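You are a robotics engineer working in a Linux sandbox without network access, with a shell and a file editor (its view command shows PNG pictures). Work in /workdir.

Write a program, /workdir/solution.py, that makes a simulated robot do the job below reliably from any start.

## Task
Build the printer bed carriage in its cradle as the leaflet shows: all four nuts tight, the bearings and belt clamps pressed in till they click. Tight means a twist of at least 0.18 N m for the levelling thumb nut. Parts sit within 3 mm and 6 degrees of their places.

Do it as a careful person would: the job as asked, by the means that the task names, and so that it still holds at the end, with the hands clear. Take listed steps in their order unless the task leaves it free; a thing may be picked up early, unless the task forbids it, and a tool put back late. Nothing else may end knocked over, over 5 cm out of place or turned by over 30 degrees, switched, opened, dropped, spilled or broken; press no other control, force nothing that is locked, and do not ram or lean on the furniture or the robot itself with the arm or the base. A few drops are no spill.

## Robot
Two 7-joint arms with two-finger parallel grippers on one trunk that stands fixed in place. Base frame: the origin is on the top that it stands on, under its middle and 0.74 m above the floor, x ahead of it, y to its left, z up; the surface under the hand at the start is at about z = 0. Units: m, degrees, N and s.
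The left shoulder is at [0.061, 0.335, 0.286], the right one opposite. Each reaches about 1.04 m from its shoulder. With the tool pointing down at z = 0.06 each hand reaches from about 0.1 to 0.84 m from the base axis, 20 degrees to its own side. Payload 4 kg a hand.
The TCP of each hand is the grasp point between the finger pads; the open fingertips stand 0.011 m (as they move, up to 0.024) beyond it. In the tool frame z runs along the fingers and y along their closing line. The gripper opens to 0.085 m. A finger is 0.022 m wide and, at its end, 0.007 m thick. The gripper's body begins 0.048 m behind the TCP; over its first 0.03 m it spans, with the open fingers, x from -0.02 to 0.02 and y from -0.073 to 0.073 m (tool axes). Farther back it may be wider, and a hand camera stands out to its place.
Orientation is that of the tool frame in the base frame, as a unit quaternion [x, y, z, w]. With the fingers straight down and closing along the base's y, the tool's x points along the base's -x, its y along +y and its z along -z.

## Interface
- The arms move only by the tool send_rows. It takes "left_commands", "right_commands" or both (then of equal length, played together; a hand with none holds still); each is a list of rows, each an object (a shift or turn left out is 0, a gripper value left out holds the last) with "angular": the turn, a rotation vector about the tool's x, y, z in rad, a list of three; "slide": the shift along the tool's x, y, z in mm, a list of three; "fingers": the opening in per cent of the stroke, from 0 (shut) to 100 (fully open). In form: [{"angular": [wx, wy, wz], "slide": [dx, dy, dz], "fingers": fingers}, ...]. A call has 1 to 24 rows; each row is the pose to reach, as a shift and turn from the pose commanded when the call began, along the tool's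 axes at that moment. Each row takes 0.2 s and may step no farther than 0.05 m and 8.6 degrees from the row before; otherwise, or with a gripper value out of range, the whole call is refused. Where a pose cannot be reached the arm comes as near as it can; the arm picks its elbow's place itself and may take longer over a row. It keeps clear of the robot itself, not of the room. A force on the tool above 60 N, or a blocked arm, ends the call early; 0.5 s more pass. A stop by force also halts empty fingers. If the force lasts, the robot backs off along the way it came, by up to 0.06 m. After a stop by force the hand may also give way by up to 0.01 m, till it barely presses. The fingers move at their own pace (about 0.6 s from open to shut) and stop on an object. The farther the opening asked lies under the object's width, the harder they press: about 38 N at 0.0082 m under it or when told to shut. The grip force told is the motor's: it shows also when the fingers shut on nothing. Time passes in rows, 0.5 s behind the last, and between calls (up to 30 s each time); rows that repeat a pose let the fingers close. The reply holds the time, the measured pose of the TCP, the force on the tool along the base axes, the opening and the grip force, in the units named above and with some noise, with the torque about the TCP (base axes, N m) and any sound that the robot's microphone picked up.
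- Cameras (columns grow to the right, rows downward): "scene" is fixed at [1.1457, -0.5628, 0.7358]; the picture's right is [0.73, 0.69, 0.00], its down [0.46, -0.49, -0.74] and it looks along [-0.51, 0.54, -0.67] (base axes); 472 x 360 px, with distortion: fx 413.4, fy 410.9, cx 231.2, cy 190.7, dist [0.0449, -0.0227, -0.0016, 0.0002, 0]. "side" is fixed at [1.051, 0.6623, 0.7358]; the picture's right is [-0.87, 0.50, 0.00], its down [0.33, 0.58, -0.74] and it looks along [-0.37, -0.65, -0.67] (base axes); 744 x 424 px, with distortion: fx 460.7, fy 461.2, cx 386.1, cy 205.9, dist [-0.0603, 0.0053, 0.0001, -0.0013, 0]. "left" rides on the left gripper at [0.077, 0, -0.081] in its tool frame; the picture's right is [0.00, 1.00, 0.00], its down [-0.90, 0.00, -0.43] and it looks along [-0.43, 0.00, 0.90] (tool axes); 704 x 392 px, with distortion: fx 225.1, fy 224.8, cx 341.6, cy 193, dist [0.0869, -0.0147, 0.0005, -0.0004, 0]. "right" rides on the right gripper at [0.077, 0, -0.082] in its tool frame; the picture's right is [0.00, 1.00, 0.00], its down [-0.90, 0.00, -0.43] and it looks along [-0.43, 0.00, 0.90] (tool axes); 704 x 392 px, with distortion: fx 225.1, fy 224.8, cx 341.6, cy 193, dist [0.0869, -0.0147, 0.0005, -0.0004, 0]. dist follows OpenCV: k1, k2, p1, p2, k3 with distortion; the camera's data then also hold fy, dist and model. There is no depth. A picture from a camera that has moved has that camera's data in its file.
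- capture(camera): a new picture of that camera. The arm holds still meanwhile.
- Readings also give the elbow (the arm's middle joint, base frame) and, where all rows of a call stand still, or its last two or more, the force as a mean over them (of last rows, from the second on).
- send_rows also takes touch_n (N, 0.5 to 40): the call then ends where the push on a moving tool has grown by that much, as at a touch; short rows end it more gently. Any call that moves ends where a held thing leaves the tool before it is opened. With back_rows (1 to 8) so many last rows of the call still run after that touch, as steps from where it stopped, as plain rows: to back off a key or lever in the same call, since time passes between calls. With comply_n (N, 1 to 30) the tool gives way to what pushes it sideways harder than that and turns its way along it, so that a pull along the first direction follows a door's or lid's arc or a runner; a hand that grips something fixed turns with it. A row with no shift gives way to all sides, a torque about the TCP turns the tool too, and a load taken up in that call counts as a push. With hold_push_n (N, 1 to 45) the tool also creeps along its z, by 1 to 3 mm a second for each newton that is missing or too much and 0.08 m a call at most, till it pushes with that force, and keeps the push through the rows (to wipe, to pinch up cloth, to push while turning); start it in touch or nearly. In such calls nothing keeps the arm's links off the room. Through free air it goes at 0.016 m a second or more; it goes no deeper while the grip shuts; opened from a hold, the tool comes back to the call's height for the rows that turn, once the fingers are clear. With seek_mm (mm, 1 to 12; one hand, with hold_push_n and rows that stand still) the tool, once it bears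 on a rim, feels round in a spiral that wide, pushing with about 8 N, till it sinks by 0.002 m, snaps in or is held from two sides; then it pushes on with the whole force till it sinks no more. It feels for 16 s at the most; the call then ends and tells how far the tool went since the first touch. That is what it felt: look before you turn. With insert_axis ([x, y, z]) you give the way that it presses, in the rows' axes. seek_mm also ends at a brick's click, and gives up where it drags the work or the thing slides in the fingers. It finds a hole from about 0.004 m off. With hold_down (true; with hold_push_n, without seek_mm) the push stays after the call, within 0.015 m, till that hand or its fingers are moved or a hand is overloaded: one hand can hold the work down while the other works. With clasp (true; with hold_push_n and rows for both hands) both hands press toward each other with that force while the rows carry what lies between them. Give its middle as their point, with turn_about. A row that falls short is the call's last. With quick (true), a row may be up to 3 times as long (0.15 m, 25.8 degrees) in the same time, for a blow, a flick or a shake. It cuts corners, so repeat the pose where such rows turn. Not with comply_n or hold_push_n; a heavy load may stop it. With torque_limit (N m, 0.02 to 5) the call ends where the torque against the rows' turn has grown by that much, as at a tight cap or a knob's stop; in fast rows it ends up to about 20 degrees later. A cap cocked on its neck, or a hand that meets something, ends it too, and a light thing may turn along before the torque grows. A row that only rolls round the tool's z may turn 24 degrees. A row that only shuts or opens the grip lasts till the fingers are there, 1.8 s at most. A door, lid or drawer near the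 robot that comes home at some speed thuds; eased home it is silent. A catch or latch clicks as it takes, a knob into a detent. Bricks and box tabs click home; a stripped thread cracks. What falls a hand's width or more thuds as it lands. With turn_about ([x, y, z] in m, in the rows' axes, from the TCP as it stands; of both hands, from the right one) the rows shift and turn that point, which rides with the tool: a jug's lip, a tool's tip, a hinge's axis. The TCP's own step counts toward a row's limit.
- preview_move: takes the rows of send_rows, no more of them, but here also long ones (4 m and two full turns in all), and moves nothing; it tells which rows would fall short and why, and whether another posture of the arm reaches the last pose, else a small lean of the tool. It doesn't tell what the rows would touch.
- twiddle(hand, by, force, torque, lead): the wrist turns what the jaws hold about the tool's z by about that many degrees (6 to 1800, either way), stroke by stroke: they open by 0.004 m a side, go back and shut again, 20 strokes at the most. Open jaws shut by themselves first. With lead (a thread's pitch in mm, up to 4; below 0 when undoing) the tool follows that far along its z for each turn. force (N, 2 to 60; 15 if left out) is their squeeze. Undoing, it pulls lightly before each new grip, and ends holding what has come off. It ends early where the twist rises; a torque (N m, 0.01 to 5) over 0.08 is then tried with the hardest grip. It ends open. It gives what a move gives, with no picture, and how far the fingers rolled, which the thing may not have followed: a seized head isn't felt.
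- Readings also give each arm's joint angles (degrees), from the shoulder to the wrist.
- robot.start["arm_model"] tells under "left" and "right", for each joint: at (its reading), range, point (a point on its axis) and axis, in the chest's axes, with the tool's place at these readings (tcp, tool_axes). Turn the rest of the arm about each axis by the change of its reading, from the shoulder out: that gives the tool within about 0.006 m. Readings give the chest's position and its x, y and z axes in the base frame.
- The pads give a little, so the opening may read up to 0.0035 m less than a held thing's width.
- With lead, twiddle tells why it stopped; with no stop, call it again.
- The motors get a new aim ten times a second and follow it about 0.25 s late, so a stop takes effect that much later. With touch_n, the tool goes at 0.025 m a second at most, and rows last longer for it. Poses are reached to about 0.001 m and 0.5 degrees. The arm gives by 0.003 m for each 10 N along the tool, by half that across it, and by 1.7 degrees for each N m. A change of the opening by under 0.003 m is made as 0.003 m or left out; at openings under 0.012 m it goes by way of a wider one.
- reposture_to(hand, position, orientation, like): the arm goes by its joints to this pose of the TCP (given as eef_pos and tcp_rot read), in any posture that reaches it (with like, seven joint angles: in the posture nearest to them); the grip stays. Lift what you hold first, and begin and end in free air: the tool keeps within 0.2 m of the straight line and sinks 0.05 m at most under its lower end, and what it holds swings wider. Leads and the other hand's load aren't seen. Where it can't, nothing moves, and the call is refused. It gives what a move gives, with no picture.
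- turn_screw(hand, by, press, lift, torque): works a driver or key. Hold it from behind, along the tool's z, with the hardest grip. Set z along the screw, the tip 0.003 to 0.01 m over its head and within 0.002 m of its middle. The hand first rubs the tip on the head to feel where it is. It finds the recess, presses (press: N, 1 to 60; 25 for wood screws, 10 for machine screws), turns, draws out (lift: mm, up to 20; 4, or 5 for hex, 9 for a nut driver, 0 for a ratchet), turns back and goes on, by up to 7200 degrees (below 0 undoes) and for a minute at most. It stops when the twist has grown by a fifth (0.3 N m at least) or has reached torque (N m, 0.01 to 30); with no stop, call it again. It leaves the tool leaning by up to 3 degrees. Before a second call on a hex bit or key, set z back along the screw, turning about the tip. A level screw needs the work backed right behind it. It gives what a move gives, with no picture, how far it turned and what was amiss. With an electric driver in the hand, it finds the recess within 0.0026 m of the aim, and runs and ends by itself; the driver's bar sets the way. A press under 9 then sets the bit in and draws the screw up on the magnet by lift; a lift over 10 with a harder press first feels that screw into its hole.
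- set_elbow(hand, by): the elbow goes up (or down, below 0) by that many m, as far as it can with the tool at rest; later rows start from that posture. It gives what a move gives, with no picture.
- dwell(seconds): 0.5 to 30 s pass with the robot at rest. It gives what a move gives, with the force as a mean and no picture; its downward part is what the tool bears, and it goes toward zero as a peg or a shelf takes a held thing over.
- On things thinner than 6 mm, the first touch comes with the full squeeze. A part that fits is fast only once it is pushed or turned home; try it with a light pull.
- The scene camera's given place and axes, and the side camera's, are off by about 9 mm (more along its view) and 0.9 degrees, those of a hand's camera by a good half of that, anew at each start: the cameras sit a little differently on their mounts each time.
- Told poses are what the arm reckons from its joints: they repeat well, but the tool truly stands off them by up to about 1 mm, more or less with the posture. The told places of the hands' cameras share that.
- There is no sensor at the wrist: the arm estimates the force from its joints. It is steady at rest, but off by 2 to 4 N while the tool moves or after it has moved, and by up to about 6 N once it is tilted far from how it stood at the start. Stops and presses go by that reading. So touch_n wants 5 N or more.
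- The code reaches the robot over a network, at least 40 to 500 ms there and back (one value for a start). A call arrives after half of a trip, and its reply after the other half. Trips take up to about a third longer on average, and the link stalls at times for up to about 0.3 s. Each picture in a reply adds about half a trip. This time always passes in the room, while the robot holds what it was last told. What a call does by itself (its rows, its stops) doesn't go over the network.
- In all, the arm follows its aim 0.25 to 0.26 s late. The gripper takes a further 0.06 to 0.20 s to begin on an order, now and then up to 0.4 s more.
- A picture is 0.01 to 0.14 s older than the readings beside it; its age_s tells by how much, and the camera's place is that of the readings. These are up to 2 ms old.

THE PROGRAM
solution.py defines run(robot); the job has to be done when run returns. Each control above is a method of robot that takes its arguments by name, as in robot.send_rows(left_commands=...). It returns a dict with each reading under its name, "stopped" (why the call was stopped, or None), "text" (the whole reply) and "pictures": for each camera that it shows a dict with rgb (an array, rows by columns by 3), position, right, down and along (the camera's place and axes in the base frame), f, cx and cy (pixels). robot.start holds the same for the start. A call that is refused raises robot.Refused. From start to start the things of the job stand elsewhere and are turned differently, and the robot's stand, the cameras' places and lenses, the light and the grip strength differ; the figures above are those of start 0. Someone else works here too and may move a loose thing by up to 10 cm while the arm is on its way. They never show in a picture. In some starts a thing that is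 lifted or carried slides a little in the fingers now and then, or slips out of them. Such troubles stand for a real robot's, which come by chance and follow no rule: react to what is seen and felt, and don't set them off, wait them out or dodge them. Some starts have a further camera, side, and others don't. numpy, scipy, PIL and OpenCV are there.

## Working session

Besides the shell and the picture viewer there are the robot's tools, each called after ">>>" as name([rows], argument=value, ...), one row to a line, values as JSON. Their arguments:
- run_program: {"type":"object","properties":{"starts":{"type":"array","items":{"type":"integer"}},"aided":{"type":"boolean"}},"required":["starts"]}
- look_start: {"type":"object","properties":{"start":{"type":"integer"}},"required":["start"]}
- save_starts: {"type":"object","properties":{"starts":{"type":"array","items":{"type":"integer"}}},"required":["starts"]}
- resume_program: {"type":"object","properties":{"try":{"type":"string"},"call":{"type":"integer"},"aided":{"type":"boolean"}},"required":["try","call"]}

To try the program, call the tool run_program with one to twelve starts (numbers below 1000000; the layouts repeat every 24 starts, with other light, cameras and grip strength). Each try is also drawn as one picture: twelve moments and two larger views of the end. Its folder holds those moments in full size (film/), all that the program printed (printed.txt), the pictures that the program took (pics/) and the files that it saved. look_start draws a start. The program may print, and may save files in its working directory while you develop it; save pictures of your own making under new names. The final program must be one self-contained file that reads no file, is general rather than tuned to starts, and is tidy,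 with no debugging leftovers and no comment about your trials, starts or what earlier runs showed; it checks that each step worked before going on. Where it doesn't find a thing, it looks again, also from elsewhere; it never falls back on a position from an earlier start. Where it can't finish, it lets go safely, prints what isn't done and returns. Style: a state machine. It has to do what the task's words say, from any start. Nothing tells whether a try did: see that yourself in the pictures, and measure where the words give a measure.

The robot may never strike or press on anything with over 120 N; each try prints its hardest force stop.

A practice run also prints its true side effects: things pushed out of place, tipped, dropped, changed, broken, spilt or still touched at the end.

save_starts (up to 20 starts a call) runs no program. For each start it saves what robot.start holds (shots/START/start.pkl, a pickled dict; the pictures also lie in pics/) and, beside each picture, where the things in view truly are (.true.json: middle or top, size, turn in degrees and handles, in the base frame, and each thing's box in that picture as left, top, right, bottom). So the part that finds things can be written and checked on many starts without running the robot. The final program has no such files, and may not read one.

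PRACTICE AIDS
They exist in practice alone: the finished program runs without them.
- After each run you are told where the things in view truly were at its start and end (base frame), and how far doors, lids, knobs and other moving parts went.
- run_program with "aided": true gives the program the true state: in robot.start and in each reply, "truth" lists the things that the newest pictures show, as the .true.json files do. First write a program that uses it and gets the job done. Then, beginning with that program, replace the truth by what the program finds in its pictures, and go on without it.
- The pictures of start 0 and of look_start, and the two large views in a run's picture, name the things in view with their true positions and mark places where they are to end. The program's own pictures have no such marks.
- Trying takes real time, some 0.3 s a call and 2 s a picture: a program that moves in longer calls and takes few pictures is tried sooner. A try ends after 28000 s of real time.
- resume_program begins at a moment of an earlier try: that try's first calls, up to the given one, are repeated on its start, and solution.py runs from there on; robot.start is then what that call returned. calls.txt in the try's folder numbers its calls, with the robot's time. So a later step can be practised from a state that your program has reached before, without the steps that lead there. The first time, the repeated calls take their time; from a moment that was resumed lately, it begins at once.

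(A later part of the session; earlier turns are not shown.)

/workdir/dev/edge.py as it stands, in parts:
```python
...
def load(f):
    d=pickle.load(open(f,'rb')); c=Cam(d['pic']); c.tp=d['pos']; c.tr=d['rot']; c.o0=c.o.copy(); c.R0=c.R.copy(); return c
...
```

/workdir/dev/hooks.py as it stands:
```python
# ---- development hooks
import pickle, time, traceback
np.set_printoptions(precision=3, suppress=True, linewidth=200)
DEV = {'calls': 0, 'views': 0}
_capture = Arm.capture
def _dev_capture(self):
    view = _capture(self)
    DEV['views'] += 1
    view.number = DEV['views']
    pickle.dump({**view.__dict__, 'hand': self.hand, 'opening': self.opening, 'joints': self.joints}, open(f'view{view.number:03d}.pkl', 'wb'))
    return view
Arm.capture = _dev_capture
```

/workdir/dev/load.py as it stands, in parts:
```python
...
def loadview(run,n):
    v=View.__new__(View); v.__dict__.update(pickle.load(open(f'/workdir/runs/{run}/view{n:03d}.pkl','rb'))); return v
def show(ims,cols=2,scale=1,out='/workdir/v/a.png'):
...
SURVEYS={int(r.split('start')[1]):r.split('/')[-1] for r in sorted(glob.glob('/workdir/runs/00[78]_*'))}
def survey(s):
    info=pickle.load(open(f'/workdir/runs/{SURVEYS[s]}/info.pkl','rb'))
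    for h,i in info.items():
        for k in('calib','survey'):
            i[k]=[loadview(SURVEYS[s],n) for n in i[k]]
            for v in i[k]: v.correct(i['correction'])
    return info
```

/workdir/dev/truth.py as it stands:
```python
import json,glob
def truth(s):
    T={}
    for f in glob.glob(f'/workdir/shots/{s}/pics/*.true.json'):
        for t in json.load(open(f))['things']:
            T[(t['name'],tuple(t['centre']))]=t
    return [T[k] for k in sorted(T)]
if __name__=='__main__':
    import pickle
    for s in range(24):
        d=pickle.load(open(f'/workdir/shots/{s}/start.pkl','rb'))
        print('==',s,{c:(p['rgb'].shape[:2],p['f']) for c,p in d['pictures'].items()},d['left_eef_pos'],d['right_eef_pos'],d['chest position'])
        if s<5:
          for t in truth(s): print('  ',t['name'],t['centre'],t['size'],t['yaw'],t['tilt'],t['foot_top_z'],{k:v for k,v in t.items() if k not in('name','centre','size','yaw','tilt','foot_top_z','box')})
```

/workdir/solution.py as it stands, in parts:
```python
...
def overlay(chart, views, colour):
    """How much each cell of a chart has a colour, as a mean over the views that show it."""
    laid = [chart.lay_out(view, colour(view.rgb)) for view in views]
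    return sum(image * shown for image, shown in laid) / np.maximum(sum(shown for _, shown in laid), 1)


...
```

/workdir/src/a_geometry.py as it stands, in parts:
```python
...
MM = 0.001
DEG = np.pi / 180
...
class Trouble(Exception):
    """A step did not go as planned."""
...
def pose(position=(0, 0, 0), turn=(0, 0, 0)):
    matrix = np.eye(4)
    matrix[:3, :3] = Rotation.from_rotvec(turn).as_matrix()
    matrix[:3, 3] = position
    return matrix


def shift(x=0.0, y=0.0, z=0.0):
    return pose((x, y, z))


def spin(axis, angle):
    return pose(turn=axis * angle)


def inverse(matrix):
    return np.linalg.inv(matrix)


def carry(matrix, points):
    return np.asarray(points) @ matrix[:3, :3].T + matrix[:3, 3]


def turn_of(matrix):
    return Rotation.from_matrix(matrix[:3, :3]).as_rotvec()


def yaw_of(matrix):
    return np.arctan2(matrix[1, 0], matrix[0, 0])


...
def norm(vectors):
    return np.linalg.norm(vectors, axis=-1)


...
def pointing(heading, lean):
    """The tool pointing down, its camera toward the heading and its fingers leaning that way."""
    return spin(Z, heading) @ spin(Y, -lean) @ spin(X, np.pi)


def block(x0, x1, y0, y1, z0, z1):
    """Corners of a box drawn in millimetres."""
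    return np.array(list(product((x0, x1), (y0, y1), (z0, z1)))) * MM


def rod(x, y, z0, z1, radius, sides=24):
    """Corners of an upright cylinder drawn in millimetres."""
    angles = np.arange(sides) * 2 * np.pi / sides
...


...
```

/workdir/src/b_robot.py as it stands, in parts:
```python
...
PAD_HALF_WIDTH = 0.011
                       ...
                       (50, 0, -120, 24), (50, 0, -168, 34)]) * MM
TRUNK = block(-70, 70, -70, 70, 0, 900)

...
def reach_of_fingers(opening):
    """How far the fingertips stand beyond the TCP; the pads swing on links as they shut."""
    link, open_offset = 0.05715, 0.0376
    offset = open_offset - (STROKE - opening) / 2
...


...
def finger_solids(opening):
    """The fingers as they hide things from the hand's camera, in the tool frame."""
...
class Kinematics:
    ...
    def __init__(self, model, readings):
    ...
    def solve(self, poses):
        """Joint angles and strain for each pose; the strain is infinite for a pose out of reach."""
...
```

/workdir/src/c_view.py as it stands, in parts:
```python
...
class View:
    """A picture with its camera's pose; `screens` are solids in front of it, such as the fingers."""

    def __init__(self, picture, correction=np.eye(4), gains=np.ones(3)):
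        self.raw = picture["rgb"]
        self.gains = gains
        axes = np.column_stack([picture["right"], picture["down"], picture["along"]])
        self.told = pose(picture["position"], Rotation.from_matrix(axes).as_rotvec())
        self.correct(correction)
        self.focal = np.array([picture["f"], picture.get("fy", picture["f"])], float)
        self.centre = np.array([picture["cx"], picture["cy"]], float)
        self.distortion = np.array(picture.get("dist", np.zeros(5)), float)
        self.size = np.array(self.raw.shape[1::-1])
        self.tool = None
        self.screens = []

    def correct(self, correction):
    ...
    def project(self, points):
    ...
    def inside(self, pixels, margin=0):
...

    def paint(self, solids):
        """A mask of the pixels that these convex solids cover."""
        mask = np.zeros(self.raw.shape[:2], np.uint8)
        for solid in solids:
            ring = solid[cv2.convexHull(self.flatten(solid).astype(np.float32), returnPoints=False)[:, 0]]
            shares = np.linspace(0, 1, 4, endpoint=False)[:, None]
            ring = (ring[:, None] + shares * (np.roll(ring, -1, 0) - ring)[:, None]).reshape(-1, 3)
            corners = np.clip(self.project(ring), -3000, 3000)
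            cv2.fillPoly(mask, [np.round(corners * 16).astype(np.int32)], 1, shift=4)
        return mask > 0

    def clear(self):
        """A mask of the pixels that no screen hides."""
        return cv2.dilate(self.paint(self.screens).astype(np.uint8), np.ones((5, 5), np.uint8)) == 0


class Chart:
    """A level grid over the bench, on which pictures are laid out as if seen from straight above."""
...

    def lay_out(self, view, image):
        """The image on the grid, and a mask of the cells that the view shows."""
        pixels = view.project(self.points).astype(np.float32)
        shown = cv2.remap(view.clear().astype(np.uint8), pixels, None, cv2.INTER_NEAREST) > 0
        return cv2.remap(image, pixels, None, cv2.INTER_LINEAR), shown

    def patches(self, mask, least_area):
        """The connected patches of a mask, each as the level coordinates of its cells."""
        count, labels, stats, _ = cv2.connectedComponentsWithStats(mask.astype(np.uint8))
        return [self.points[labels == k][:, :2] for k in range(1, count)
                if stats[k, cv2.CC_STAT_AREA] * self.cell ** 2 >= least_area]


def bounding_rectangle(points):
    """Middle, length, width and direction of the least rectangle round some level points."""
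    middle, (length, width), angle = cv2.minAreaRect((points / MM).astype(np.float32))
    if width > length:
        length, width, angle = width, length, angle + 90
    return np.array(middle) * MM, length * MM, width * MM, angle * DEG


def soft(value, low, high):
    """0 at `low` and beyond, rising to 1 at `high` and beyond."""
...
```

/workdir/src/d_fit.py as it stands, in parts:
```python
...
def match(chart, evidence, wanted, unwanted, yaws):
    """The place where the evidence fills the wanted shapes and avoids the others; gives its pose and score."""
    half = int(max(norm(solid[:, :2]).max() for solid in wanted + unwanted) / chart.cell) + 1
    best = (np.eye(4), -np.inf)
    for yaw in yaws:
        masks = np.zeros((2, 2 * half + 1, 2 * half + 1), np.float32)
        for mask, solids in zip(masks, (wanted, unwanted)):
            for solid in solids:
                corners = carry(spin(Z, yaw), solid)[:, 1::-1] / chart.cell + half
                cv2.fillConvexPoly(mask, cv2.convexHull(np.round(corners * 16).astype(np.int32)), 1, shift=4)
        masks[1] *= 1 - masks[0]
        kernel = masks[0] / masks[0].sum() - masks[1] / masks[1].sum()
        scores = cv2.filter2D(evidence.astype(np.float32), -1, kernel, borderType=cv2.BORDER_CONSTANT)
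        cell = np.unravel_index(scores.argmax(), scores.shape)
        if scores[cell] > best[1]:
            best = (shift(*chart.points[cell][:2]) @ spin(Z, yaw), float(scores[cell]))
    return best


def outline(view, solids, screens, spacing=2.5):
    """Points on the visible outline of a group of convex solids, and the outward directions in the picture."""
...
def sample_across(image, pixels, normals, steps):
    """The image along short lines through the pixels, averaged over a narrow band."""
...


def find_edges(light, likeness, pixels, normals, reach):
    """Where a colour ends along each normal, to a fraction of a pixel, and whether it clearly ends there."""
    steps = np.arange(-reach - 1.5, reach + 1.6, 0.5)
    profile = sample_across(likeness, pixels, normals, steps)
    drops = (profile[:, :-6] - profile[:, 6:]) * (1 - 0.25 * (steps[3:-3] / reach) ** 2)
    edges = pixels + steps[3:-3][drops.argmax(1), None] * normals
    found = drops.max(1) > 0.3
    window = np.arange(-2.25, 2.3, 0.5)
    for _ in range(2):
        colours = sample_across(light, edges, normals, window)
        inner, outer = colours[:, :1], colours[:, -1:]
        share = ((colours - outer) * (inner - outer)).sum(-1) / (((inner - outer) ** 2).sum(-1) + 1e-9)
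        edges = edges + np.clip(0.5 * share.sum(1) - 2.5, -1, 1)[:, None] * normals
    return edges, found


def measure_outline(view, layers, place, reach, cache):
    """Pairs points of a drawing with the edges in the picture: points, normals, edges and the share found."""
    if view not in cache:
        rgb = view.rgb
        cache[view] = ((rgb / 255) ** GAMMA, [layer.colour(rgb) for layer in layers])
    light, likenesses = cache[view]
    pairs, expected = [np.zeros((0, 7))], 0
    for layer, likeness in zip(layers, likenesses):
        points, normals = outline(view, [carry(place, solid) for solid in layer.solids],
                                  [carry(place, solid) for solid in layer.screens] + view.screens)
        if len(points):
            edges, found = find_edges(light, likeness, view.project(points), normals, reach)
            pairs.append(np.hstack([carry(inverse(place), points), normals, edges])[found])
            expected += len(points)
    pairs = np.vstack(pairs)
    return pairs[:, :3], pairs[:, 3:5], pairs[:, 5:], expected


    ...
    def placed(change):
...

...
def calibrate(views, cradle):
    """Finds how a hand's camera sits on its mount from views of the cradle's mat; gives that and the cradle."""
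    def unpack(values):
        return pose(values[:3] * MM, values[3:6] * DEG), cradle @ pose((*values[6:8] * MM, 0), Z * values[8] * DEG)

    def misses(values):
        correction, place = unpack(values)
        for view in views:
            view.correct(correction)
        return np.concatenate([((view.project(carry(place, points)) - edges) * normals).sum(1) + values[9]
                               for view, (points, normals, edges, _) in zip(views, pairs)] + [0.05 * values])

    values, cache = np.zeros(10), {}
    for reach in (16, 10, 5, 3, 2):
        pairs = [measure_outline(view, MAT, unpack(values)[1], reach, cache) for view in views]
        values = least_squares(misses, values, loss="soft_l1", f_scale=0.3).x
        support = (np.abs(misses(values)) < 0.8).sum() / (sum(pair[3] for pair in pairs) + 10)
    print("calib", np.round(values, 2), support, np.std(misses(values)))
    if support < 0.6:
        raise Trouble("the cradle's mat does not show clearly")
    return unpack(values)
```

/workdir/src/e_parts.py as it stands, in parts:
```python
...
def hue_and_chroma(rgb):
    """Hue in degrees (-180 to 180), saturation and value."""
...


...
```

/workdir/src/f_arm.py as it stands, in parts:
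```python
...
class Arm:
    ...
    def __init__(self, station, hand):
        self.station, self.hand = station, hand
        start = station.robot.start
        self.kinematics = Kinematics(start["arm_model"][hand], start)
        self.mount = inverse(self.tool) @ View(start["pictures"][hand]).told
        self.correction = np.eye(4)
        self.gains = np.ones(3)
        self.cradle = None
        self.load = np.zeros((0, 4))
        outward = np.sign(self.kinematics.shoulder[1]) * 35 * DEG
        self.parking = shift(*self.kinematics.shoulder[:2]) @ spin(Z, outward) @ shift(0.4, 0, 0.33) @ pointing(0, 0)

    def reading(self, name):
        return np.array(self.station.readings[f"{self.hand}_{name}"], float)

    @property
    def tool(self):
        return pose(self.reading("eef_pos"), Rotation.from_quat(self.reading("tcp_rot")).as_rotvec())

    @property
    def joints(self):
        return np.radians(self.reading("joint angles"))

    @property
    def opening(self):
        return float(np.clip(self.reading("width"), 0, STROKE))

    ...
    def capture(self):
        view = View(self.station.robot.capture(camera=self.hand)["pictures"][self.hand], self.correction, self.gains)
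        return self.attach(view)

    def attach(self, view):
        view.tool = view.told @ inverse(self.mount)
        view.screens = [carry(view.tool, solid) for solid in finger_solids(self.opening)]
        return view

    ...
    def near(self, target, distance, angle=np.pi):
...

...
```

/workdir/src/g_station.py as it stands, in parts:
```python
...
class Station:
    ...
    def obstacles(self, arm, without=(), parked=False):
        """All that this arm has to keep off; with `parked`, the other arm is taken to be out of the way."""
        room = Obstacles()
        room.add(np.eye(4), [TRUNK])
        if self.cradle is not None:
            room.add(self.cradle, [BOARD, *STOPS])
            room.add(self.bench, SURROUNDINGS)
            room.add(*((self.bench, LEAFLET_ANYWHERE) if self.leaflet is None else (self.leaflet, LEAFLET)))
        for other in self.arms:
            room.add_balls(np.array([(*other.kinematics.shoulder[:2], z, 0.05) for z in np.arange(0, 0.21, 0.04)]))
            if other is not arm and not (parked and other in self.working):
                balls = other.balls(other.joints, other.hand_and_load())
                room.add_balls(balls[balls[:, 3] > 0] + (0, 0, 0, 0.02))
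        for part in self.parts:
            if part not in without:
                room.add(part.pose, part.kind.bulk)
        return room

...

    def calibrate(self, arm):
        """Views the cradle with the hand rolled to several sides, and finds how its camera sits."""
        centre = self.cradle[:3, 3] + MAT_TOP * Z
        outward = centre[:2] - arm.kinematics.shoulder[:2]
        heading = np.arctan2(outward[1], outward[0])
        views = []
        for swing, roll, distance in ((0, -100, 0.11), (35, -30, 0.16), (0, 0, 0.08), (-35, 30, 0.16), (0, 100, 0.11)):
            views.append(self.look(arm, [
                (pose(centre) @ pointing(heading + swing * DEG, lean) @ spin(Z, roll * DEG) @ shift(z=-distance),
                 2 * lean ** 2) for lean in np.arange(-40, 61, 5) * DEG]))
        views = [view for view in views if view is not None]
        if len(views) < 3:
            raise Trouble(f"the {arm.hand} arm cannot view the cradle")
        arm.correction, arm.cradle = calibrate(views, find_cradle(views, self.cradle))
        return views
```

View /workdir/v/a.png

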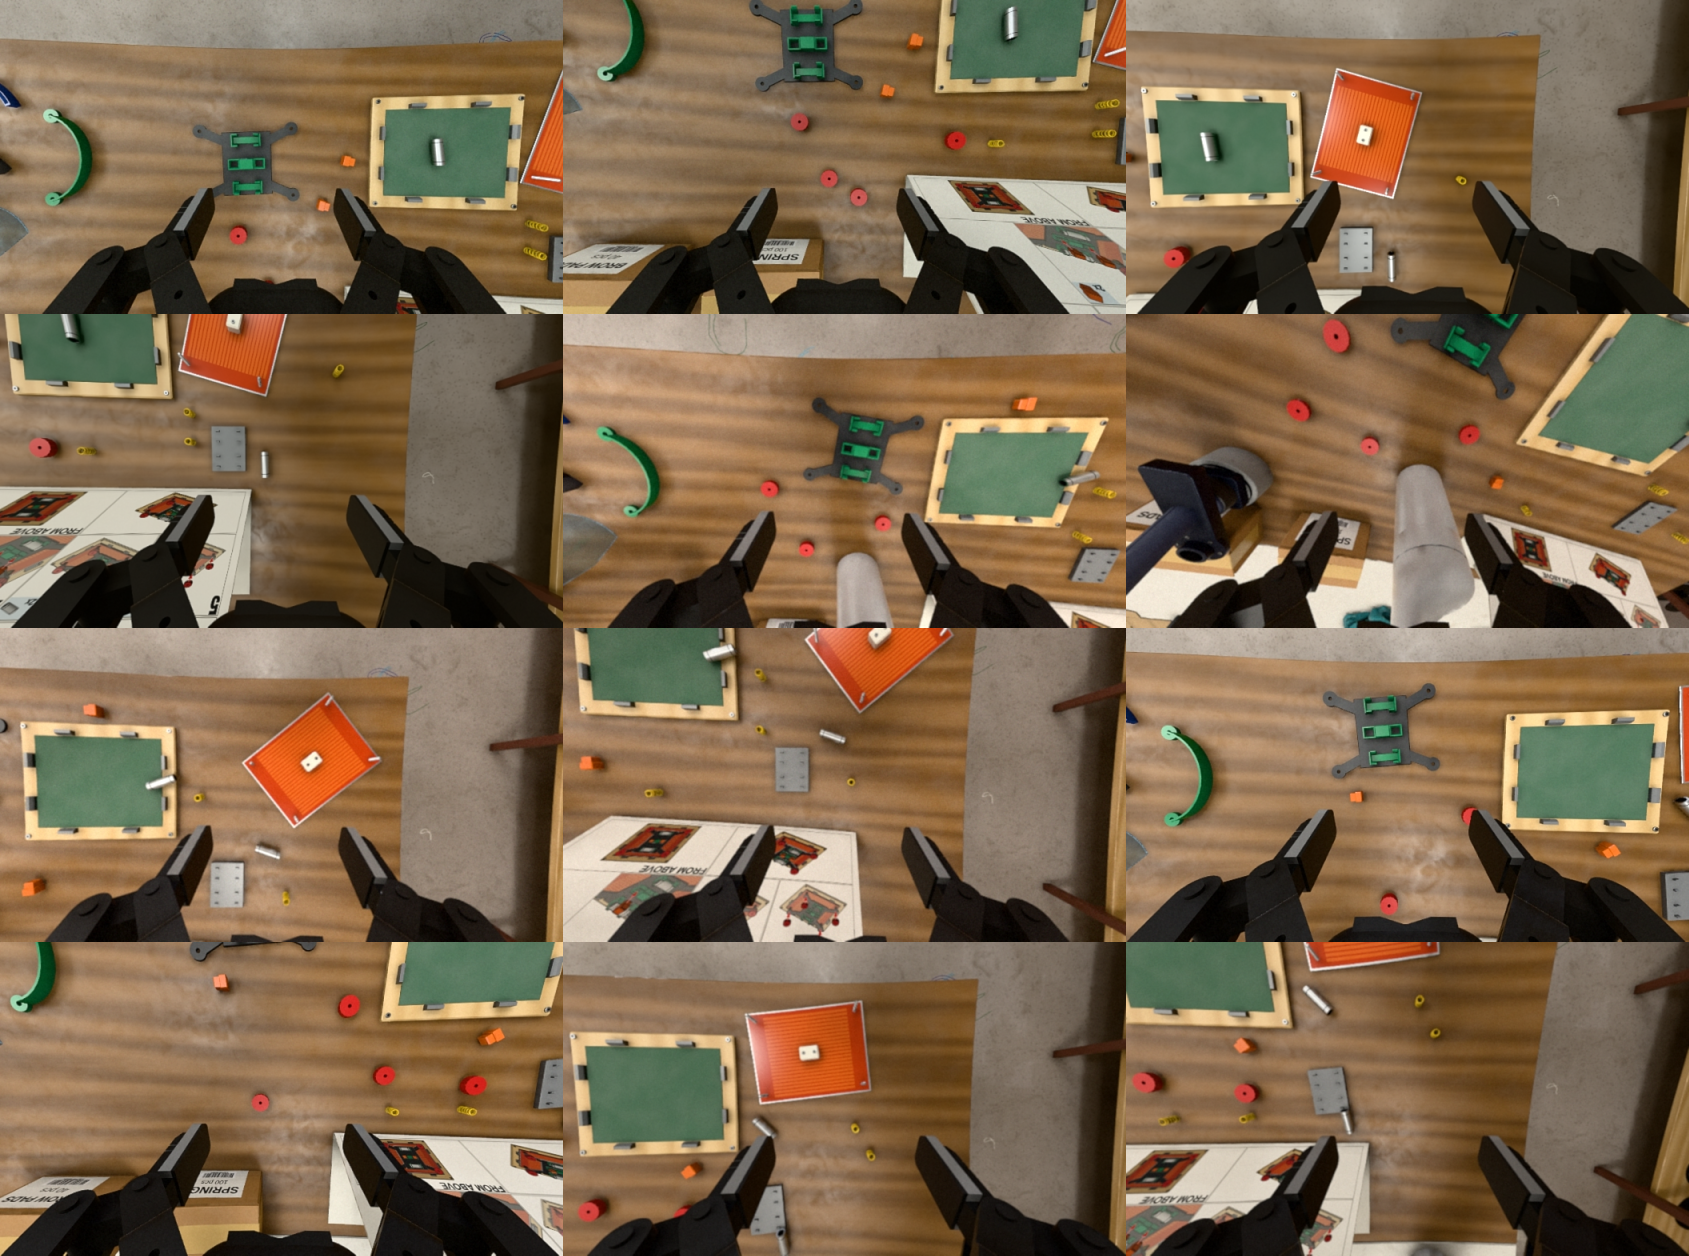

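```bash
cd /workdir/dev && cat > colstat.py <<'E'
from load import *
S={}
def add(k,s,h,px):
    if len(px): S.setdefault(k,[]).append((s,h,px.astype(float)))
er=lambda m,n=3:cv2.erode(m.astype(np.uint8),np.ones((n,n),np.uint8))>0
for s in SURVEYS:
    T=truth(s)
    for h,i in survey(s).items():
        for v in i['survey']+i['calib'][2:3]:
            cl=v.clear(); C=i['cradle']
            add('mat',s,h,v.raw[er(v.paint([carry(C,block(-95,95,-72,72,9.9,10))]))&cl][::20])
            add('board',s,h,v.raw[v.paint([carry(C,block(-30,30,sy*84,sy*94,9.9,10)) for sy in(1,-1)])&cl][::2])
            add('bench',s,h,v.raw[v.paint([carry(C,block(-400,400,sy*115,sy*170,0,0.1)) for sy in(1,-1)])&cl][::20])
            for t in T:
                P=shift(*t['centre'][:2])@spin(Z,t['yaw']*DEG); n=t['name']
                sol={'heated bed':[block(-90,-25,-55,55,4,4.1),block(25,90,-55,55,4,4.1)],'levelling spring':[rod(0,0,4,16,4)],'levelling thumb nut':[rod(0,0,10,13,12)],'belt clamp':[block(-5,5,-7,7,5,11)],
                     'carriage plate':[block(-40,40,sy*18,sy*26,3.9,4) for sy in(1,-1)],'bearing rest':[block(-25,25,-25,25,3,3.1)]}.get(n)
                if n=='linear bearing': sol=[block(-18,18,-5,5,t['centre'][2]*1e3,t['centre'][2]*1e3+3)]
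                if sol and v.inside(v.project(P[:3,3]),10): add(n,s,h,v.raw[v.paint([carry(P,x) for x in sol])&cl][::(20 if n=='heated bed' else 1)])
                if n=='carriage plate' and v.inside(v.project(P[:3,3]),10): add('clip',s,h,v.raw[v.paint([carry(P,block(-9,9,-7,7,14.9,15))])&cl])
pickle.dump(S,open('colstat.pkl','wb'))
for k in('bench','mat','board'):
    print(k)
    for s in SURVEYS: print(s,*[np.median(np.vstack([p for ss,hh,p in S[k] if (ss,hh)==(s,h)]),0) for h in('left','right') if (s,h)!=(7,'left')],end=' | ')
    print()
E
python3 colstat.py; python3 -c "import matplotlib; print(matplotlib.__version__)"; python3 - <<'E'
from load import *
for t in truth(22): print(t['name'],t['size'],t['yaw'],t['tilt'],t['foot_top_z'])
E
```

```text
bench
0 [110.  86.  62.] [111.  83.  62.] | 7 [148. 111.  77.] | 1 [156. 119.  85.] [163. 125.  93.] | 10 [173. 126.  85.] [167. 123.  82.] | 12 [134.  98.  60.] [119.  94.  64.] | 15 [125.  92.  59.] [125.  90.  62.] | 19 [149. 116.  86.] [140. 104.  72.] | 21 [142. 108.  71.] [141. 102.  64.] | 22 [150. 115.  79.] [134.  97.  64.] | 5 [126.  98.  63.] [133. 102.  68.] | 6 [163. 117.  79.] [132. 102.  68.] | 9 [126.  88.  54.] [108.  83.  59.] | 
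mat
0 [60. 90. 77.] [63. 93. 78.] | 7 [ 91. 120.  93.] | 1 [ 98. 130. 106.] [105. 136. 111.] | 10 [105. 130.  97.] [104. 135. 104.] | 12 [72. 99. 74.] [ 69. 104.  81.] | 15 [71. 98. 76.] [ 73. 103.  83.] | 19 [ 91. 127. 107.] [ 85. 117.  99.] | 21 [ 84. 114.  85.] [ 88. 114.  83.] | 22 [ 88. 121.  95.] [ 79. 108.  82.] | 5 [ 73. 106.  82.] [ 76. 106.  82.] | 6 [ 99. 123.  98.] [ 81. 112.  90.] | 9 [71. 95. 72.] [62. 92. 72.] | 
board
0 [179. 155. 120.] [194. 167. 127.] | 7 [241. 202. 144.] | 1 [245. 209. 159.] [251. 213. 163.] | 10 [254. 209. 148.] [240. 204. 150.] | 12 [199. 165. 113.] [205. 182. 134.] | 15 [209. 173. 122.] [216. 183. 136.] | 19 [250. 214. 162.] [227. 196. 148.] | 21 [222. 187. 130.] [210. 172. 116.] | 22 [234. 198. 142.] [216. 178. 123.] | 5 [217. 188. 132.] [220. 189. 135.] | 6 [254. 206. 150.] [215. 189. 142.] | 9 [208. 167. 114.] [191. 166. 124.] | 
bearing rest [0.06, 0.08, 0.012] 96.0 0 [0.0, 0.012]
belt clamp [0.018, 0.016, 0.02] 35.0 90 [0.0, 0.016]
belt clamp [0.018, 0.016, 0.02] 5.0 90 [0.0, 0.016]
carriage plate [0.195, 0.151, 0.018] -85.0 0 [0.0, 0.018]
heated bed [0.2, 0.156, 0.034] 97.0 0 [0.0, 0.034]
leaflet [0.42, 0.193, 0.265] 89.0 0 [0.0, 0.265]
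levelling spring [0.012, 0.012, 0.02] 58.0 0 [0.0, 0.02]
levelling spring [0.012, 0.012, 0.02] -36.0 0 [0.0, 0.02]
levelling spring [0.012, 0.012, 0.02] -51.0 0 [0.0, 0.02]
levelling spring [0.012, 0.012, 0.02] -62.0 0 [0.0, 0.02]
levelling thumb nut [0.031, 0.031, 0.013] 58.0 0 [0.0, 0.013]
levelling thumb nut [0.031, 0.031, 0.013] 87.0 0 [0.0, 0.013]
levelling thumb nut [0.031, 0.031, 0.013] -177.0 0 [0.0, 0.013]
levelling thumb nut [0.031, 0.031, 0.013] 40.0 0 [0.0, 0.013]
linear bearing [0.045, 0.015, 0.015] 7.0 12 [0.0, 0.024]
linear bearing [0.045, 0.015, 0.015] -135.0 0 [0.0, 0.015]Traceback (most recent call last):
  File "<string>", line 1, in <module>
    import matplotlib; print(matplotlib.__version__)
    ^^^^^^^^^^^^^^^^^
ModuleNotFoundError: No module named 'matplotlib'
```

```bash
cd /workdir/dev && cat > colplot.py <<'E'
from load import *
S=pickle.load(open('colstat.pkl','rb'))
ref={}
for s,h,p in S['mat']: ref.setdefault((s,h),[]).append(p)
ref={k:np.median(np.vstack(v),0) for k,v in ref.items()}
cols={'bench':(140,100,60),'board':(255,220,150),'mat':(0,120,60),'heated bed':(255,0,255),'levelling spring':(255,255,0),'levelling thumb nut':(255,0,0),'belt clamp':(255,140,0),'carriage plate':(60,60,255),'bearing rest':(0,255,255),'linear bearing':(255,255,255),'clip':(0,255,0)}
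ims=[]
for wb in(0,1):
    im=np.zeros((600,900,3),np.uint8)
    for k,c in cols.items():
        px=np.vstack([p*((np.array([80,110,85])/ref[s,h]*ref[s,h][1]/110) if wb else 1) for s,h,p in S[k]]); px=px[np.random.permutation(len(px))[:5000]]
        H,Sa,V=hue_and_chroma(px[None].astype(np.float32))
        if wb: print(k,'H',np.percentile(H,[2,10,50,90,98]).round(),'S',np.percentile(Sa,[2,10,50,90,98]).round(2),'V',np.percentile(V,[2,10,50,90,98]).round())
        x=np.clip((H[0]+20)*10,0,899).astype(int); y=np.clip(599-Sa[0]*599,0,599).astype(int)
        im[y,x]=c
    for hh in range(-20,70,10): cv2.putText(im,str(hh),((hh+20)*10,590),0,.4,(200,200,200))
    ims.append(im)
show(ims,2,0.9)
E
python3 colplot.py
```

```text
bench H [15. 26. 31. 34. 44.] S [0.06 0.35 0.5  0.68 0.86] V [ 85. 105. 136. 169. 200.]
board H [31. 33. 37. 43. 54.] S [0.25 0.32 0.4  0.46 0.51] V [107. 185. 223. 244. 255.]
mat H [119. 125. 130. 133. 136.] S [0.22 0.24 0.27 0.32 0.38] V [ 71.  87. 108. 133. 148.]
heated bed H [12. 15. 19. 22. 23.] S [0.55 0.73 0.88 0.96 0.99] V [154. 172. 203. 228. 236.]
levelling spring H [32. 40. 45. 48. 49.] S [0.57 0.69 0.87 1.   1.  ] V [ 70.  99. 143. 192. 219.]
levelling thumb nut H [-0.  1.  2.  4. 10.] S [0.52 0.59 0.74 0.85 1.  ] V [ 90. 167. 205. 230. 240.]
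belt clamp H [16. 18. 22. 25. 28.] S [0.44 0.52 0.82 1.   1.  ] V [ 91. 111. 220. 250. 259.]
carriage plate H [-162.  -46.   79.  148.  170.] S [0.01 0.02 0.05 0.18 0.95] V [ 37.  48.  72. 111. 188.]
bearing rest H [-111.    7.   66.  123.  154.] S [0.01 0.02 0.04 0.07 0.1 ] V [ 54.  99. 130. 176. 209.]
linear bearing H [-139.   10.   60.  131.  158.] S [0.01 0.03 0.07 0.29 0.65] V [ 64.  93. 160. 246. 262.]
clip H [128. 139. 146. 152. 153.] S [0.21 0.34 0.57 0.82 0.88] V [105. 128. 154. 224. 236.]
```

View /workdir/v/a.png

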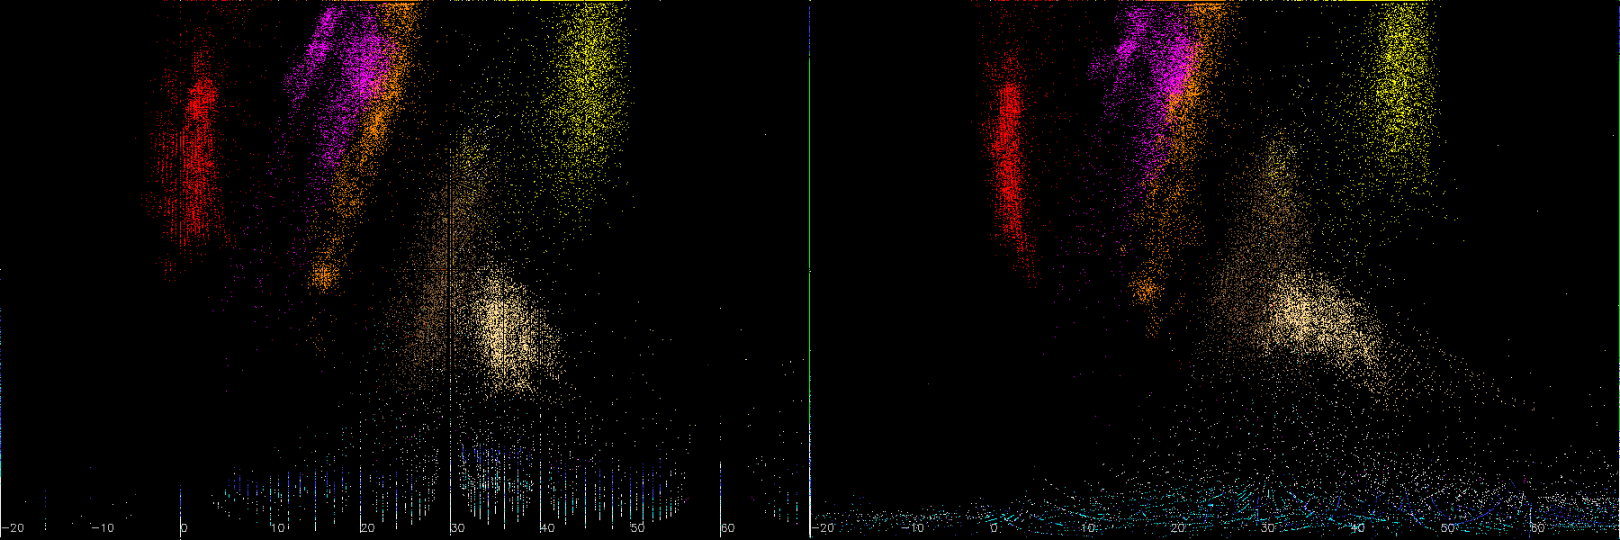

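```bash
cd /workdir && python3 - <<'E'
p='/workdir/src/c_view.py'; s=open(p).read()
s=s.replace('''    def __init__(self, picture, correction=np.eye(4), gains=np.ones(3)):
        self.raw = picture["rgb"]
        self.gains = gains
''','''    def __init__(self, picture, correction=np.eye(4)):
        self.rgb = np.asarray(picture["rgb"], np.float32)
''')
s=s.replace('''        self.size = np.array(self.raw.shape[1::-1])
        self.tool = None
        self.screens = []
''','''        self.size = np.array(self.rgb.shape[1::-1])
        self.tool = None
        self.screens = []
        self.maps = {}
''')
s=s.replace('''    @property
    def rgb(self):
        return (self.raw * self.gains).astype(np.float32)
''','''    def map(self, colour):
        """How much each pixel has a colour."""
        if colour not in self.maps:
            self.maps[colour] = colour(self.rgb).astype(np.float32)
        return self.maps[colour]
''')
s=s.replace("self.raw.shape[:2]","self.rgb.shape[:2]")
s=s.replace('''    def clear(self):
        """A mask of the pixels that no screen hides."""
        return cv2.dilate(self.paint(self.screens).astype(np.uint8), np.ones((5, 5), np.uint8)) == 0
''','''    def clear(self, screens=()):
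        """A mask of the pixels that no screen hides."""
        return ~widen(self.paint([*self.screens, *screens]), 2)
''')
s=s.replace('''    def lay_out(self, view, image):
        """The image on the grid, and a mask of the cells that the view shows."""
        pixels = view.project(self.points).astype(np.float32)
        shown = cv2.remap(view.clear().astype(np.uint8), pixels, None, cv2.INTER_NEAREST) > 0
        return cv2.remap(image, pixels, None, cv2.INTER_LINEAR), shown

    def patches(self, mask, least_area):
        """The connected patches of a mask, each as the level coordinates of its cells."""
        count, labels, stats, _ = cv2.connectedComponentsWithStats(mask.astype(np.uint8))
        return [self.points[labels == k][:, :2] for k in range(1, count)
                if stats[k, cv2.CC_STAT_AREA] * self.cell ** 2 >= least_area]


def bounding_rectangle(points):
    """Middle, length, width and direction of the least rectangle round some level points."""
    middle, (length, width), angle = cv2.minAreaRect((points / MM).astype(np.float32))
    if width > length:
        length, width, angle = width, length, angle + 90
    return np.array(middle) * MM, length * MM, width * MM, angle * DEG
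''','''    def overlay(self, views, colour, screens=()):
        """How much each cell has a colour, as a mean over the views that show it; steep and near views count most."""
        total, weights = 0.0, 1e-6
        for view in views:
            pixels = view.project(self.points).astype(np.float32)
            shown = cv2.remap(view.clear(screens).astype(np.float32), pixels, None, cv2.INTER_NEAREST)
            weight = shown * (view.eye[2] / norm(self.points - view.eye) ** 2) ** 2
            total = total + weight * cv2.remap(view.map(colour), pixels, None, cv2.INTER_LINEAR)
            weights = weights + weight
        return (total / weights).astype(np.float32)

    def peaks(self, evidence, radius, least):
        """The points where the evidence, smoothed over a radius, peaks; the strongest first."""
        smooth = cv2.GaussianBlur(evidence, (0, 0), 0.6 * radius / self.cell)
        span = 2 * int(radius / self.cell) + 1
        tops = (smooth >= cv2.dilate(smooth, np.ones((span, span), np.uint8))) & (smooth > least)
        return self.points[tops][np.argsort(-smooth[tops])]


def widen(mask, pixels):
    return cv2.dilate(mask.astype(np.uint8), np.ones((2 * pixels + 1, 2 * pixels + 1), np.uint8)) > 0
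''')
open(p,'w').write(s)

p='/workdir/src/d_fit.py'; s=open(p).read()
a=s.index('def measure_outline'); b=s.index('def calibrate')
s=s[:a]+'''def measure_outline(view, layers, place, reach, screens=()):
    """Pairs points of a drawing with the edges in the picture: points, normals, edges and how many were sought."""
    pairs, sought = [np.zeros((0, 7))], 0
    for layer in layers:
        points, normals = outline(view, placed(place, layer.solids),
                                  [*placed(place, layer.screens), *view.screens, *screens])
        if len(points):
            edges, found = find_edges(view.rgb, view.map(layer.colour), view.project(points), normals, reach)
            pairs.append(np.hstack([carry(inverse(place), points), normals, edges])[found])
            sought += len(points)
    pairs = np.vstack(pairs)
    return pairs[:, :3], pairs[:, 3:5], pairs[:, 5:], sought


Layer = namedtuple("Layer", "colour solids screens", defaults=((),))
Fit = namedtuple("Fit", "pose support count")


def fit(views, layers, guess, frame, spread, reaches=(6, 4, 2, 2), screens=()):
    """Moves a drawing till its outline lies on the edges in the pictures.

    `spread` tells how far the guess may be off along and about the axes of `frame`, in millimetres and degrees.
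    The support is the share of the outline that ends up on an edge.
    """
    def moved(change):
        return frame @ pose(change[:3] * spread[:3] * MM, change[3:] * spread[3:] * DEG) @ inverse(frame) @ guess

    def misses(change):
        place = moved(change)
        return np.concatenate([((view.project(carry(place, points)) - edges) * normals).sum(1)
                               for view, (points, normals, edges, _) in zip(views, pairs)])

    change = np.zeros(6)
    for reach in reaches:
        pairs = [measure_outline(view, layers, moved(change), reach, screens) for view in views]
        if sum(len(pair[0]) for pair in pairs) < 6:
            return Fit(guess, 0.0, 0)
        for scale in (reach / 2, reach / 4, max(reach / 8, 0.5), max(reach / 8, 0.5)):
            miss = misses(change)
            slopes = np.column_stack([(misses(change + 0.01 * step) - miss) / 0.01 for step in np.eye(6)])
            weighted = slopes.T / (1 + (miss / scale) ** 2)
            change = change - np.linalg.solve(weighted @ slopes + np.eye(6), weighted @ miss + change)
    count = int((np.abs(misses(change)) < 1.0).sum())
    return Fit(moved(change), count / sum(pair[3] for pair in pairs), count)


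def resemblance(view, layer, place, clear):
    """How well a colour fills the shape of a drawing and ends at its outline, from 0 to 1; None if it is hidden."""
    corners = view.project(carry(place, np.vstack(layer.solids)))
    if view.inside(corners).mean() < 0.5:
        return None
    left, top = np.maximum(corners.min(0).astype(int) - 8, 0)
    right, bottom = corners.max(0).astype(int) + 9
    window = np.s_[top:bottom, left:right]
    shape = view.paint(placed(place, layer.solids))[window]
    likeness, shown = view.map(layer.colour)[window], clear[window]
    if (shape & shown).sum() <= 0.5 * shape.sum():
        return None
    rim = widen(shape, int(np.clip(np.sqrt(shape.sum()) / 4, 2, 7))) & ~shape
    return float(likeness[shape & shown].sum() / ((shape & shown).sum() + likeness[rim & shown].sum()))


'''+s[b:]
s=s.replace('''    values, cache = np.zeros(10), {}''','''    values = np.zeros(10)''').replace("unpack(values)[1], reach, cache)","unpack(values)[1], reach)")
s=s.replace("def find_edges(light, likeness,","def find_edges(rgb, likeness,").replace("sample_across(light, edges","sample_across(rgb, edges")
s=s.replace('''    print("calib", np.round(values, 2), support, np.std(misses(values)))\n''','')
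s=s.replace("cv2.filter2D(evidence.astype(np.float32), -1","cv2.filter2D(evidence, -1")
open(p,'w').write(s)

p='/workdir/src/a_geometry.py'; s=open(p).read()
s=s.replace('''def turn_of(matrix):''','''def placed(matrix, solids):
    return [carry(matrix, solid) for solid in solids]


def turn_of(matrix):''')
open(p,'w').write(s)

p='/workdir/src/f_arm.py'; s=open(p).read()
s=s.replace("        self.gains = np.ones(3)\n","").replace(", self.correction, self.gains)",", self.correction)")
s=s.replace("[carry(view.tool, solid) for solid in finger_solids(self.opening)]","placed(view.tool, finger_solids(self.opening))")
open(p,'w').write(s)
p='/workdir/src/b_robot.py'; s=open(p).read()
s=s.replace("TRUNK = block(-70, 70, -70, 70, 0, 900)","TRUNK = [block(-85, 85, -85, 85, 0, 130), block(-60, 60, -60, 60, 0, 900)]")
open(p,'w').write(s)
p='/workdir/src/g_station.py'; s=open(p).read()
s=s.replace("[TRUNK])","TRUNK)")
open(p,'w').write(s)
p='/workdir/dev/load.py'; s=open(p).read()
s=s.replace("'rb'))); return v","'rb')))\n    if 'raw' not in v.__dict__: v.raw=v.rgb\n    v.rgb=v.raw.astype(np.float32); v.maps={}; return v")
s+='''
def oldview(run,name,hand):
    d=pickle.load(open(f'/workdir/runs/{run}/{name}.pkl','rb'))
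    info=pickle.load(open('/workdir/runs/007_start0/info.pkl','rb'))
    v=View(d['pic'],info[hand]['correction']); v.raw=d['pic']['rgb']
    v.tool=pose(d['pos'],Rotation.from_matrix(d['rot']).as_rotvec()); v.screens=placed(v.tool,finger_solids(0.085)); return v
def draw(v,layers,place,screens=(),zoom=3,half=None,at=None):
    im=cv2.resize(v.raw,None,fx=zoom,fy=zoom,interpolation=cv2.INTER_CUBIC); allp=[]
    for L,c in zip(layers,[(0,255,255),(255,0,255),(255,255,0)]):
        pts,_=outline(v,placed(place,L.solids),[*placed(place,L.screens),*v.screens,*screens])
        if not len(pts): continue
        px=v.project(pts); allp.append(px)
        for p in (px+0.5)*zoom-0.5: cv2.circle(im,(int(round(p[0]*16)),int(round(p[1]*16))),12,c,-1,cv2.LINE_AA,4)
    if half:
        c=v.project(place[:3,3]) if at is None else at
        if allp and at is None: a=np.vstack(allp); c=(a.min(0)+a.max(0))/2
        h=np.broadcast_to(half,2)
        x,y=np.clip(c,h,v.size-h).astype(int); im=im[(y-h[1])*zoom:(y+h[1])*zoom,(x-h[0])*zoom:(x+h[0])*zoom]
    return im
'''
open(p,'w').write(s)
p='/workdir/dev/hooks.py'; s=open(p).read()
s=s.replace("{**view.__dict__, 'hand'","{**view.__dict__, 'rgb': view.rgb.astype(np.uint8), 'maps': {}, 'hand'")
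open(p,'w').write(s)
E
cat > src/e_parts.py <<'E'
# ---------------------------------------------------------------- colours

def tint(rgb):
    """Hue in degrees (-180 to 180), saturation and value."""
    hue, saturation, value = np.moveaxis(cv2.cvtColor(rgb, cv2.COLOR_RGB2HSV), -1, 0)
    return (hue + 180) % 360 - 180, saturation, value


def green(rgb):
    red, middle, blue = np.moveaxis(rgb, -1, 0)
    return soft((middle - red) / (middle + 20), 0.02, 0.16) * soft((middle - blue) / (middle + 20), -0.1, 0.0)


def crimson(rgb):
    hue, saturation, value = tint(rgb)
    return soft(hue, 11, 6) * soft(hue, -30, -20) * soft(saturation, 0.25, 0.4) * soft(value, 20, 40)


def orange(rgb):
    hue, saturation, value = tint(rgb)
    return (soft(hue - 15 * saturation, 17.5, 13.5) * soft(hue, 4, 9) * soft(saturation, 0.25, 0.4)
            * soft(value, 20, 40))


def heater(rgb):
    hue, saturation, _ = tint(rgb)
    return soft(hue - 15 * saturation, 17.5, 13.5) * soft(hue, -20, -10) * soft(saturation, 0.18, 0.4)


def yellow(rgb):
    hue, saturation, _ = tint(rgb)
    coils = soft(hue, 35, 40) * soft(hue, 70, 60) * soft(saturation, 0.45, 0.6)
    return cv2.morphologyEx(coils, cv2.MORPH_CLOSE, cv2.getStructuringElement(cv2.MORPH_ELLIPSE, (5, 5)))


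def grey(rgb):
    red, middle, blue = np.moveaxis(rgb, -1, 0)
    return soft((red - blue) / (red + 15), 0.3, 0.15) * soft((middle - red) / (middle + 20), 0.16, 0.08)


def dark(rgb):
    return grey(rgb) * soft(rgb[..., 0] / np.percentile(rgb[::4, ::4, 0], 75), 0.9, 0.7)


def pale(rgb):
    return grey(rgb) * soft(rgb[..., 0] / np.percentile(rgb[::4, ::4, 0], 75), 0.6, 0.9)


# ---------------------------------------------------------------- the bench

CORNERS = list(product((1, -1), repeat=2))
MAT_TOP = 0.010
STOPS = ([block(sx * 37, sx * 63, sy * 79, sy * 88, 0, 20) for sx, sy in CORNERS]
         + [block(sx * 101, sx * 110, sy * 25, sy * 51, 0, 20) for sx, sy in CORNERS])
BOARD = block(-122, 122, -100, 100, 0, 10)
MAT = [Layer(green, [block(-100, 100, -78, 78, 9.9, 10)], STOPS)]

# The leaflet's frame is the middle of its foot line, with x toward the reader.
LEAFLET = [block(-195, -step * 17, -215, 215, step * 33.5, step * 33.5 + 33.5) for step in range(8)]

# The bench's frame is the cradle's middle, with x away from the robot. Stock stands behind the work,
# and other people's things beside it.
SURROUNDINGS = [block(-600, -365, -700, 700, 0, 100), block(-600, 250, 660, 1500, 0, 270)]
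LEAFLET_ANYWHERE = [solid * (1, 1.7, 1) - (0.27, 0, 0) for solid in LEAFLET]


def find_cradle(views, near=None):
    if near is None:
        chart, yaws = Chart((0.3, 0.0), np.array([0.8, 1.2]), 0.005, MAT_TOP), np.arange(0, 180, 6) * DEG
    else:
        chart, yaws = Chart(near[:2, 3], 0.2, 0.002, MAT_TOP), yaw_of(near) + np.arange(-12, 13) * DEG
    place, score = match(chart, chart.overlay(views, green), MAT[0].solids, [BOARD], yaws)
    if score < 0.45:
        raise Trouble("the cradle is not in sight")
    return place


def find_leaflet(views, bench):
    chart = Chart(carry(bench, (-0.3, 0, 0)), np.array([0.16, 0.6]), 0.002, 0.0)
    place, score = match(chart, chart.overlay(views, pale), [block(-14, 0, -210, 210, 0, 0)],
                         [block(0, 14, -210, 210, 0, 0), block(-14, 14, -300, 300, 0, 0)],
                         yaw_of(bench) + np.arange(-20, 21) * DEG)
    return place if score > 0.5 else None


# ---------------------------------------------------------------- the parts

Grasp = namedtuple("Grasp", "tool width cost")
Kind = namedtuple("Kind", "name count layers bulk rests symmetries grasps")
LEANS = np.arange(-37.5, 46, 7.5) * DEG
HALF_TURN = [np.eye(4), spin(Z, np.pi)]
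ANY_TURN = [spin(Z, angle) for angle in np.arange(0, 360, 15) * DEG]


def pinch(heading, lean, width, corner, cost=0.0):
    """A grasp with the lowest corner of the pads at `corner`: so far behind the part's axis, and so high."""
    side = 1 if lean >= 0 else -1
    tool = (spin(Z, heading * DEG) @ shift(-side * corner[0] * MM, 0, corner[1] * MM) @ pointing(0, lean)
            @ shift(side * PAD_HALF_WIDTH, 0, -reach_of_fingers(width * MM)))
    return Grasp(tool, width * MM, cost + 0.8 * lean ** 2)


def top_grasps(heading, width, floor, cost=0.0):
    """Grasps from above at several leans, with the pads reaching down to a height."""
    return [pinch(heading, lean, width, (11 * np.cos(lean) * (1 - abs(lean) / (50 * DEG)), floor), cost)
            for lean in LEANS]


def tipping_grasps(heading, width, half_depth):
    """Slanted grasps whose pads clear the bench both when the part lies and when it stands."""
    return [pinch(heading, side * lean, width, (22 * np.cos(lean) - half_depth + 2, 2))
            for lean in np.arange(30, 66, 5) * DEG for side in (1, -1)]


BED_TOP = 4.5
STUD_TOP = 34
STUDS = [(sx * 85, sy * 63) for sx, sy in ((1, 1), (-1, -1), (-1, 1), (1, -1))]
TERMINAL = block(-15.5, 15.5, -11, 11, BED_TOP, 18)
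STUD_RODS = [rod(x, y, BED_TOP, STUD_TOP, 2.5, 8) for x, y in STUDS]
BED = Kind(
    "heated bed", 1,
    [Layer(heater, [block(-96.8, 96.8, -74.5, 74.5, BED_TOP - 0.1, BED_TOP)], [TERMINAL, *STUD_RODS])],
    [block(-100, 100, -78, 78, 0, BED_TOP), TERMINAL, *STUD_RODS],
    [np.eye(4)], HALF_TURN,
    top_grasps(0, 22, BED_TOP + 2.5) + top_grasps(90, 31, BED_TOP + 2.5))

SPRING_LENGTH = 20
COIL = rod(0, 0, 0, SPRING_LENGTH, 6)
SPRING = Kind(
    "levelling spring", 4, [Layer(yellow, [COIL])], [COIL],
    [np.eye(4), shift(-0.01, 0, 0.006) @ spin(Y, 90 * DEG)],
    ANY_TURN + [shift(z=SPRING_LENGTH * MM) @ spin(X, np.pi) @ turn for turn in ANY_TURN],
    top_grasps(0, 12, 7) + tipping_grasps(0, 12, 6))

PLATE_TOP = 4
PLATE_ARMS = [carry(shift(x * MM, y * MM) @ spin(Z, np.arctan2(np.sign(y) * 0.466, np.sign(x))),
                    block(-50, 0, -8.2, 8.2, 0, PLATE_TOP)) for x, y in STUDS]
PLATE_BODY = [block(-45.5, 45.5, -59.5, 59.5, 0, PLATE_TOP), *PLATE_ARMS,
              *(rod(x, y, 0, PLATE_TOP, 12.5) for x, y in STUDS)]
PLATE_FITTINGS = ([block(-33.5, 33.5, -9.6, 9.6, PLATE_TOP, 13), block(-12, 12, -9.5, 9.5, PLATE_TOP, 15)]
                  + [block(-25, 25, y - 5.6, y + 5.6, PLATE_TOP, 7) for y in (44, -44)]
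                  + [block(sx * 24.5, sx * 27, sy * 33, sy * 55, PLATE_TOP, 12.7) for sx, sy in CORNERS]
                  + [block(sx * 14.5, sx * 24.5, y + sy * 8.2, y + sy * 11.3, PLATE_TOP, 18)
                     for sx, sy in CORNERS for y in (44, -44)])
PLATE = Kind(
    "carriage plate", 1,
    [Layer(dark, PLATE_BODY, PLATE_FITTINGS), Layer(green, PLATE_FITTINGS)], PLATE_BODY + PLATE_FITTINGS,
    [np.eye(4)], HALF_TURN,
    top_grasps(0, 19, PLATE_TOP + 2) + top_grasps(90, 67, PLATE_TOP + 2))

WHEEL = rod(0, 0, 3, 13, 15.5)
NUT = Kind(
    "thumb nut", 4, [Layer(crimson, [WHEEL])], [WHEEL, rod(0, 0, 0, 3, 6)],
    [np.eye(4)], ANY_TURN,
    top_grasps(0, 31, 2.5))

# The bearing's frame is its middle, with x along its bore.
SLEEVE = carry(spin(Y, 90 * DEG), rod(0, 0, -22.5, 22.5, 7.5))
BEARING = Kind(
    "linear bearing", 2, [Layer(grey, [SLEEVE])], [SLEEVE],
    [shift(z=0.0075)], HALF_TURN,
    top_grasps(90, 45, -0.5) + top_grasps(0, 15, -5, cost=0.3))

# The clamp's frame is the end of its tongue, with z toward its head.
CLAMP_SHAPE = [block(-7, 7, -6, 6, 0, 10), block(-9, 9, -8, 8, 10, 20)]
CLAMP = Kind(
    "belt clamp", 2, [Layer(orange, CLAMP_SHAPE)], CLAMP_SHAPE,
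    [shift(0, 0.01, 0.008) @ spin(X, 90 * DEG), np.eye(4)], HALF_TURN,
    top_grasps(90, 18, 12.5) + top_grasps(0, 16, 12.5) + tipping_grasps(90, 18, 8))

TRAY = block(-30, 30, -40, 40, 0, 4)
REST = Kind("bearing rest", 1, [Layer(grey, [TRAY])], [block(-30, 30, -40, 40, 0, 12)], [np.eye(4)], HALF_TURN, [])
E
cd dev && python3 - <<'E'
from load import *
ims=[]
for s in (5,19):
    v=survey(s)['left']['survey'][1]; w=survey(s)['right']['survey'][0]
    for u in (v,w):
        ims+=[u.raw,np.dstack([u.map(crimson),u.map(yellow),u.map(orange)]),np.dstack([u.map(dark),u.map(green),u.map(pale)])]
show(ims,3,0.8)
E
```

```text
(no output)
```

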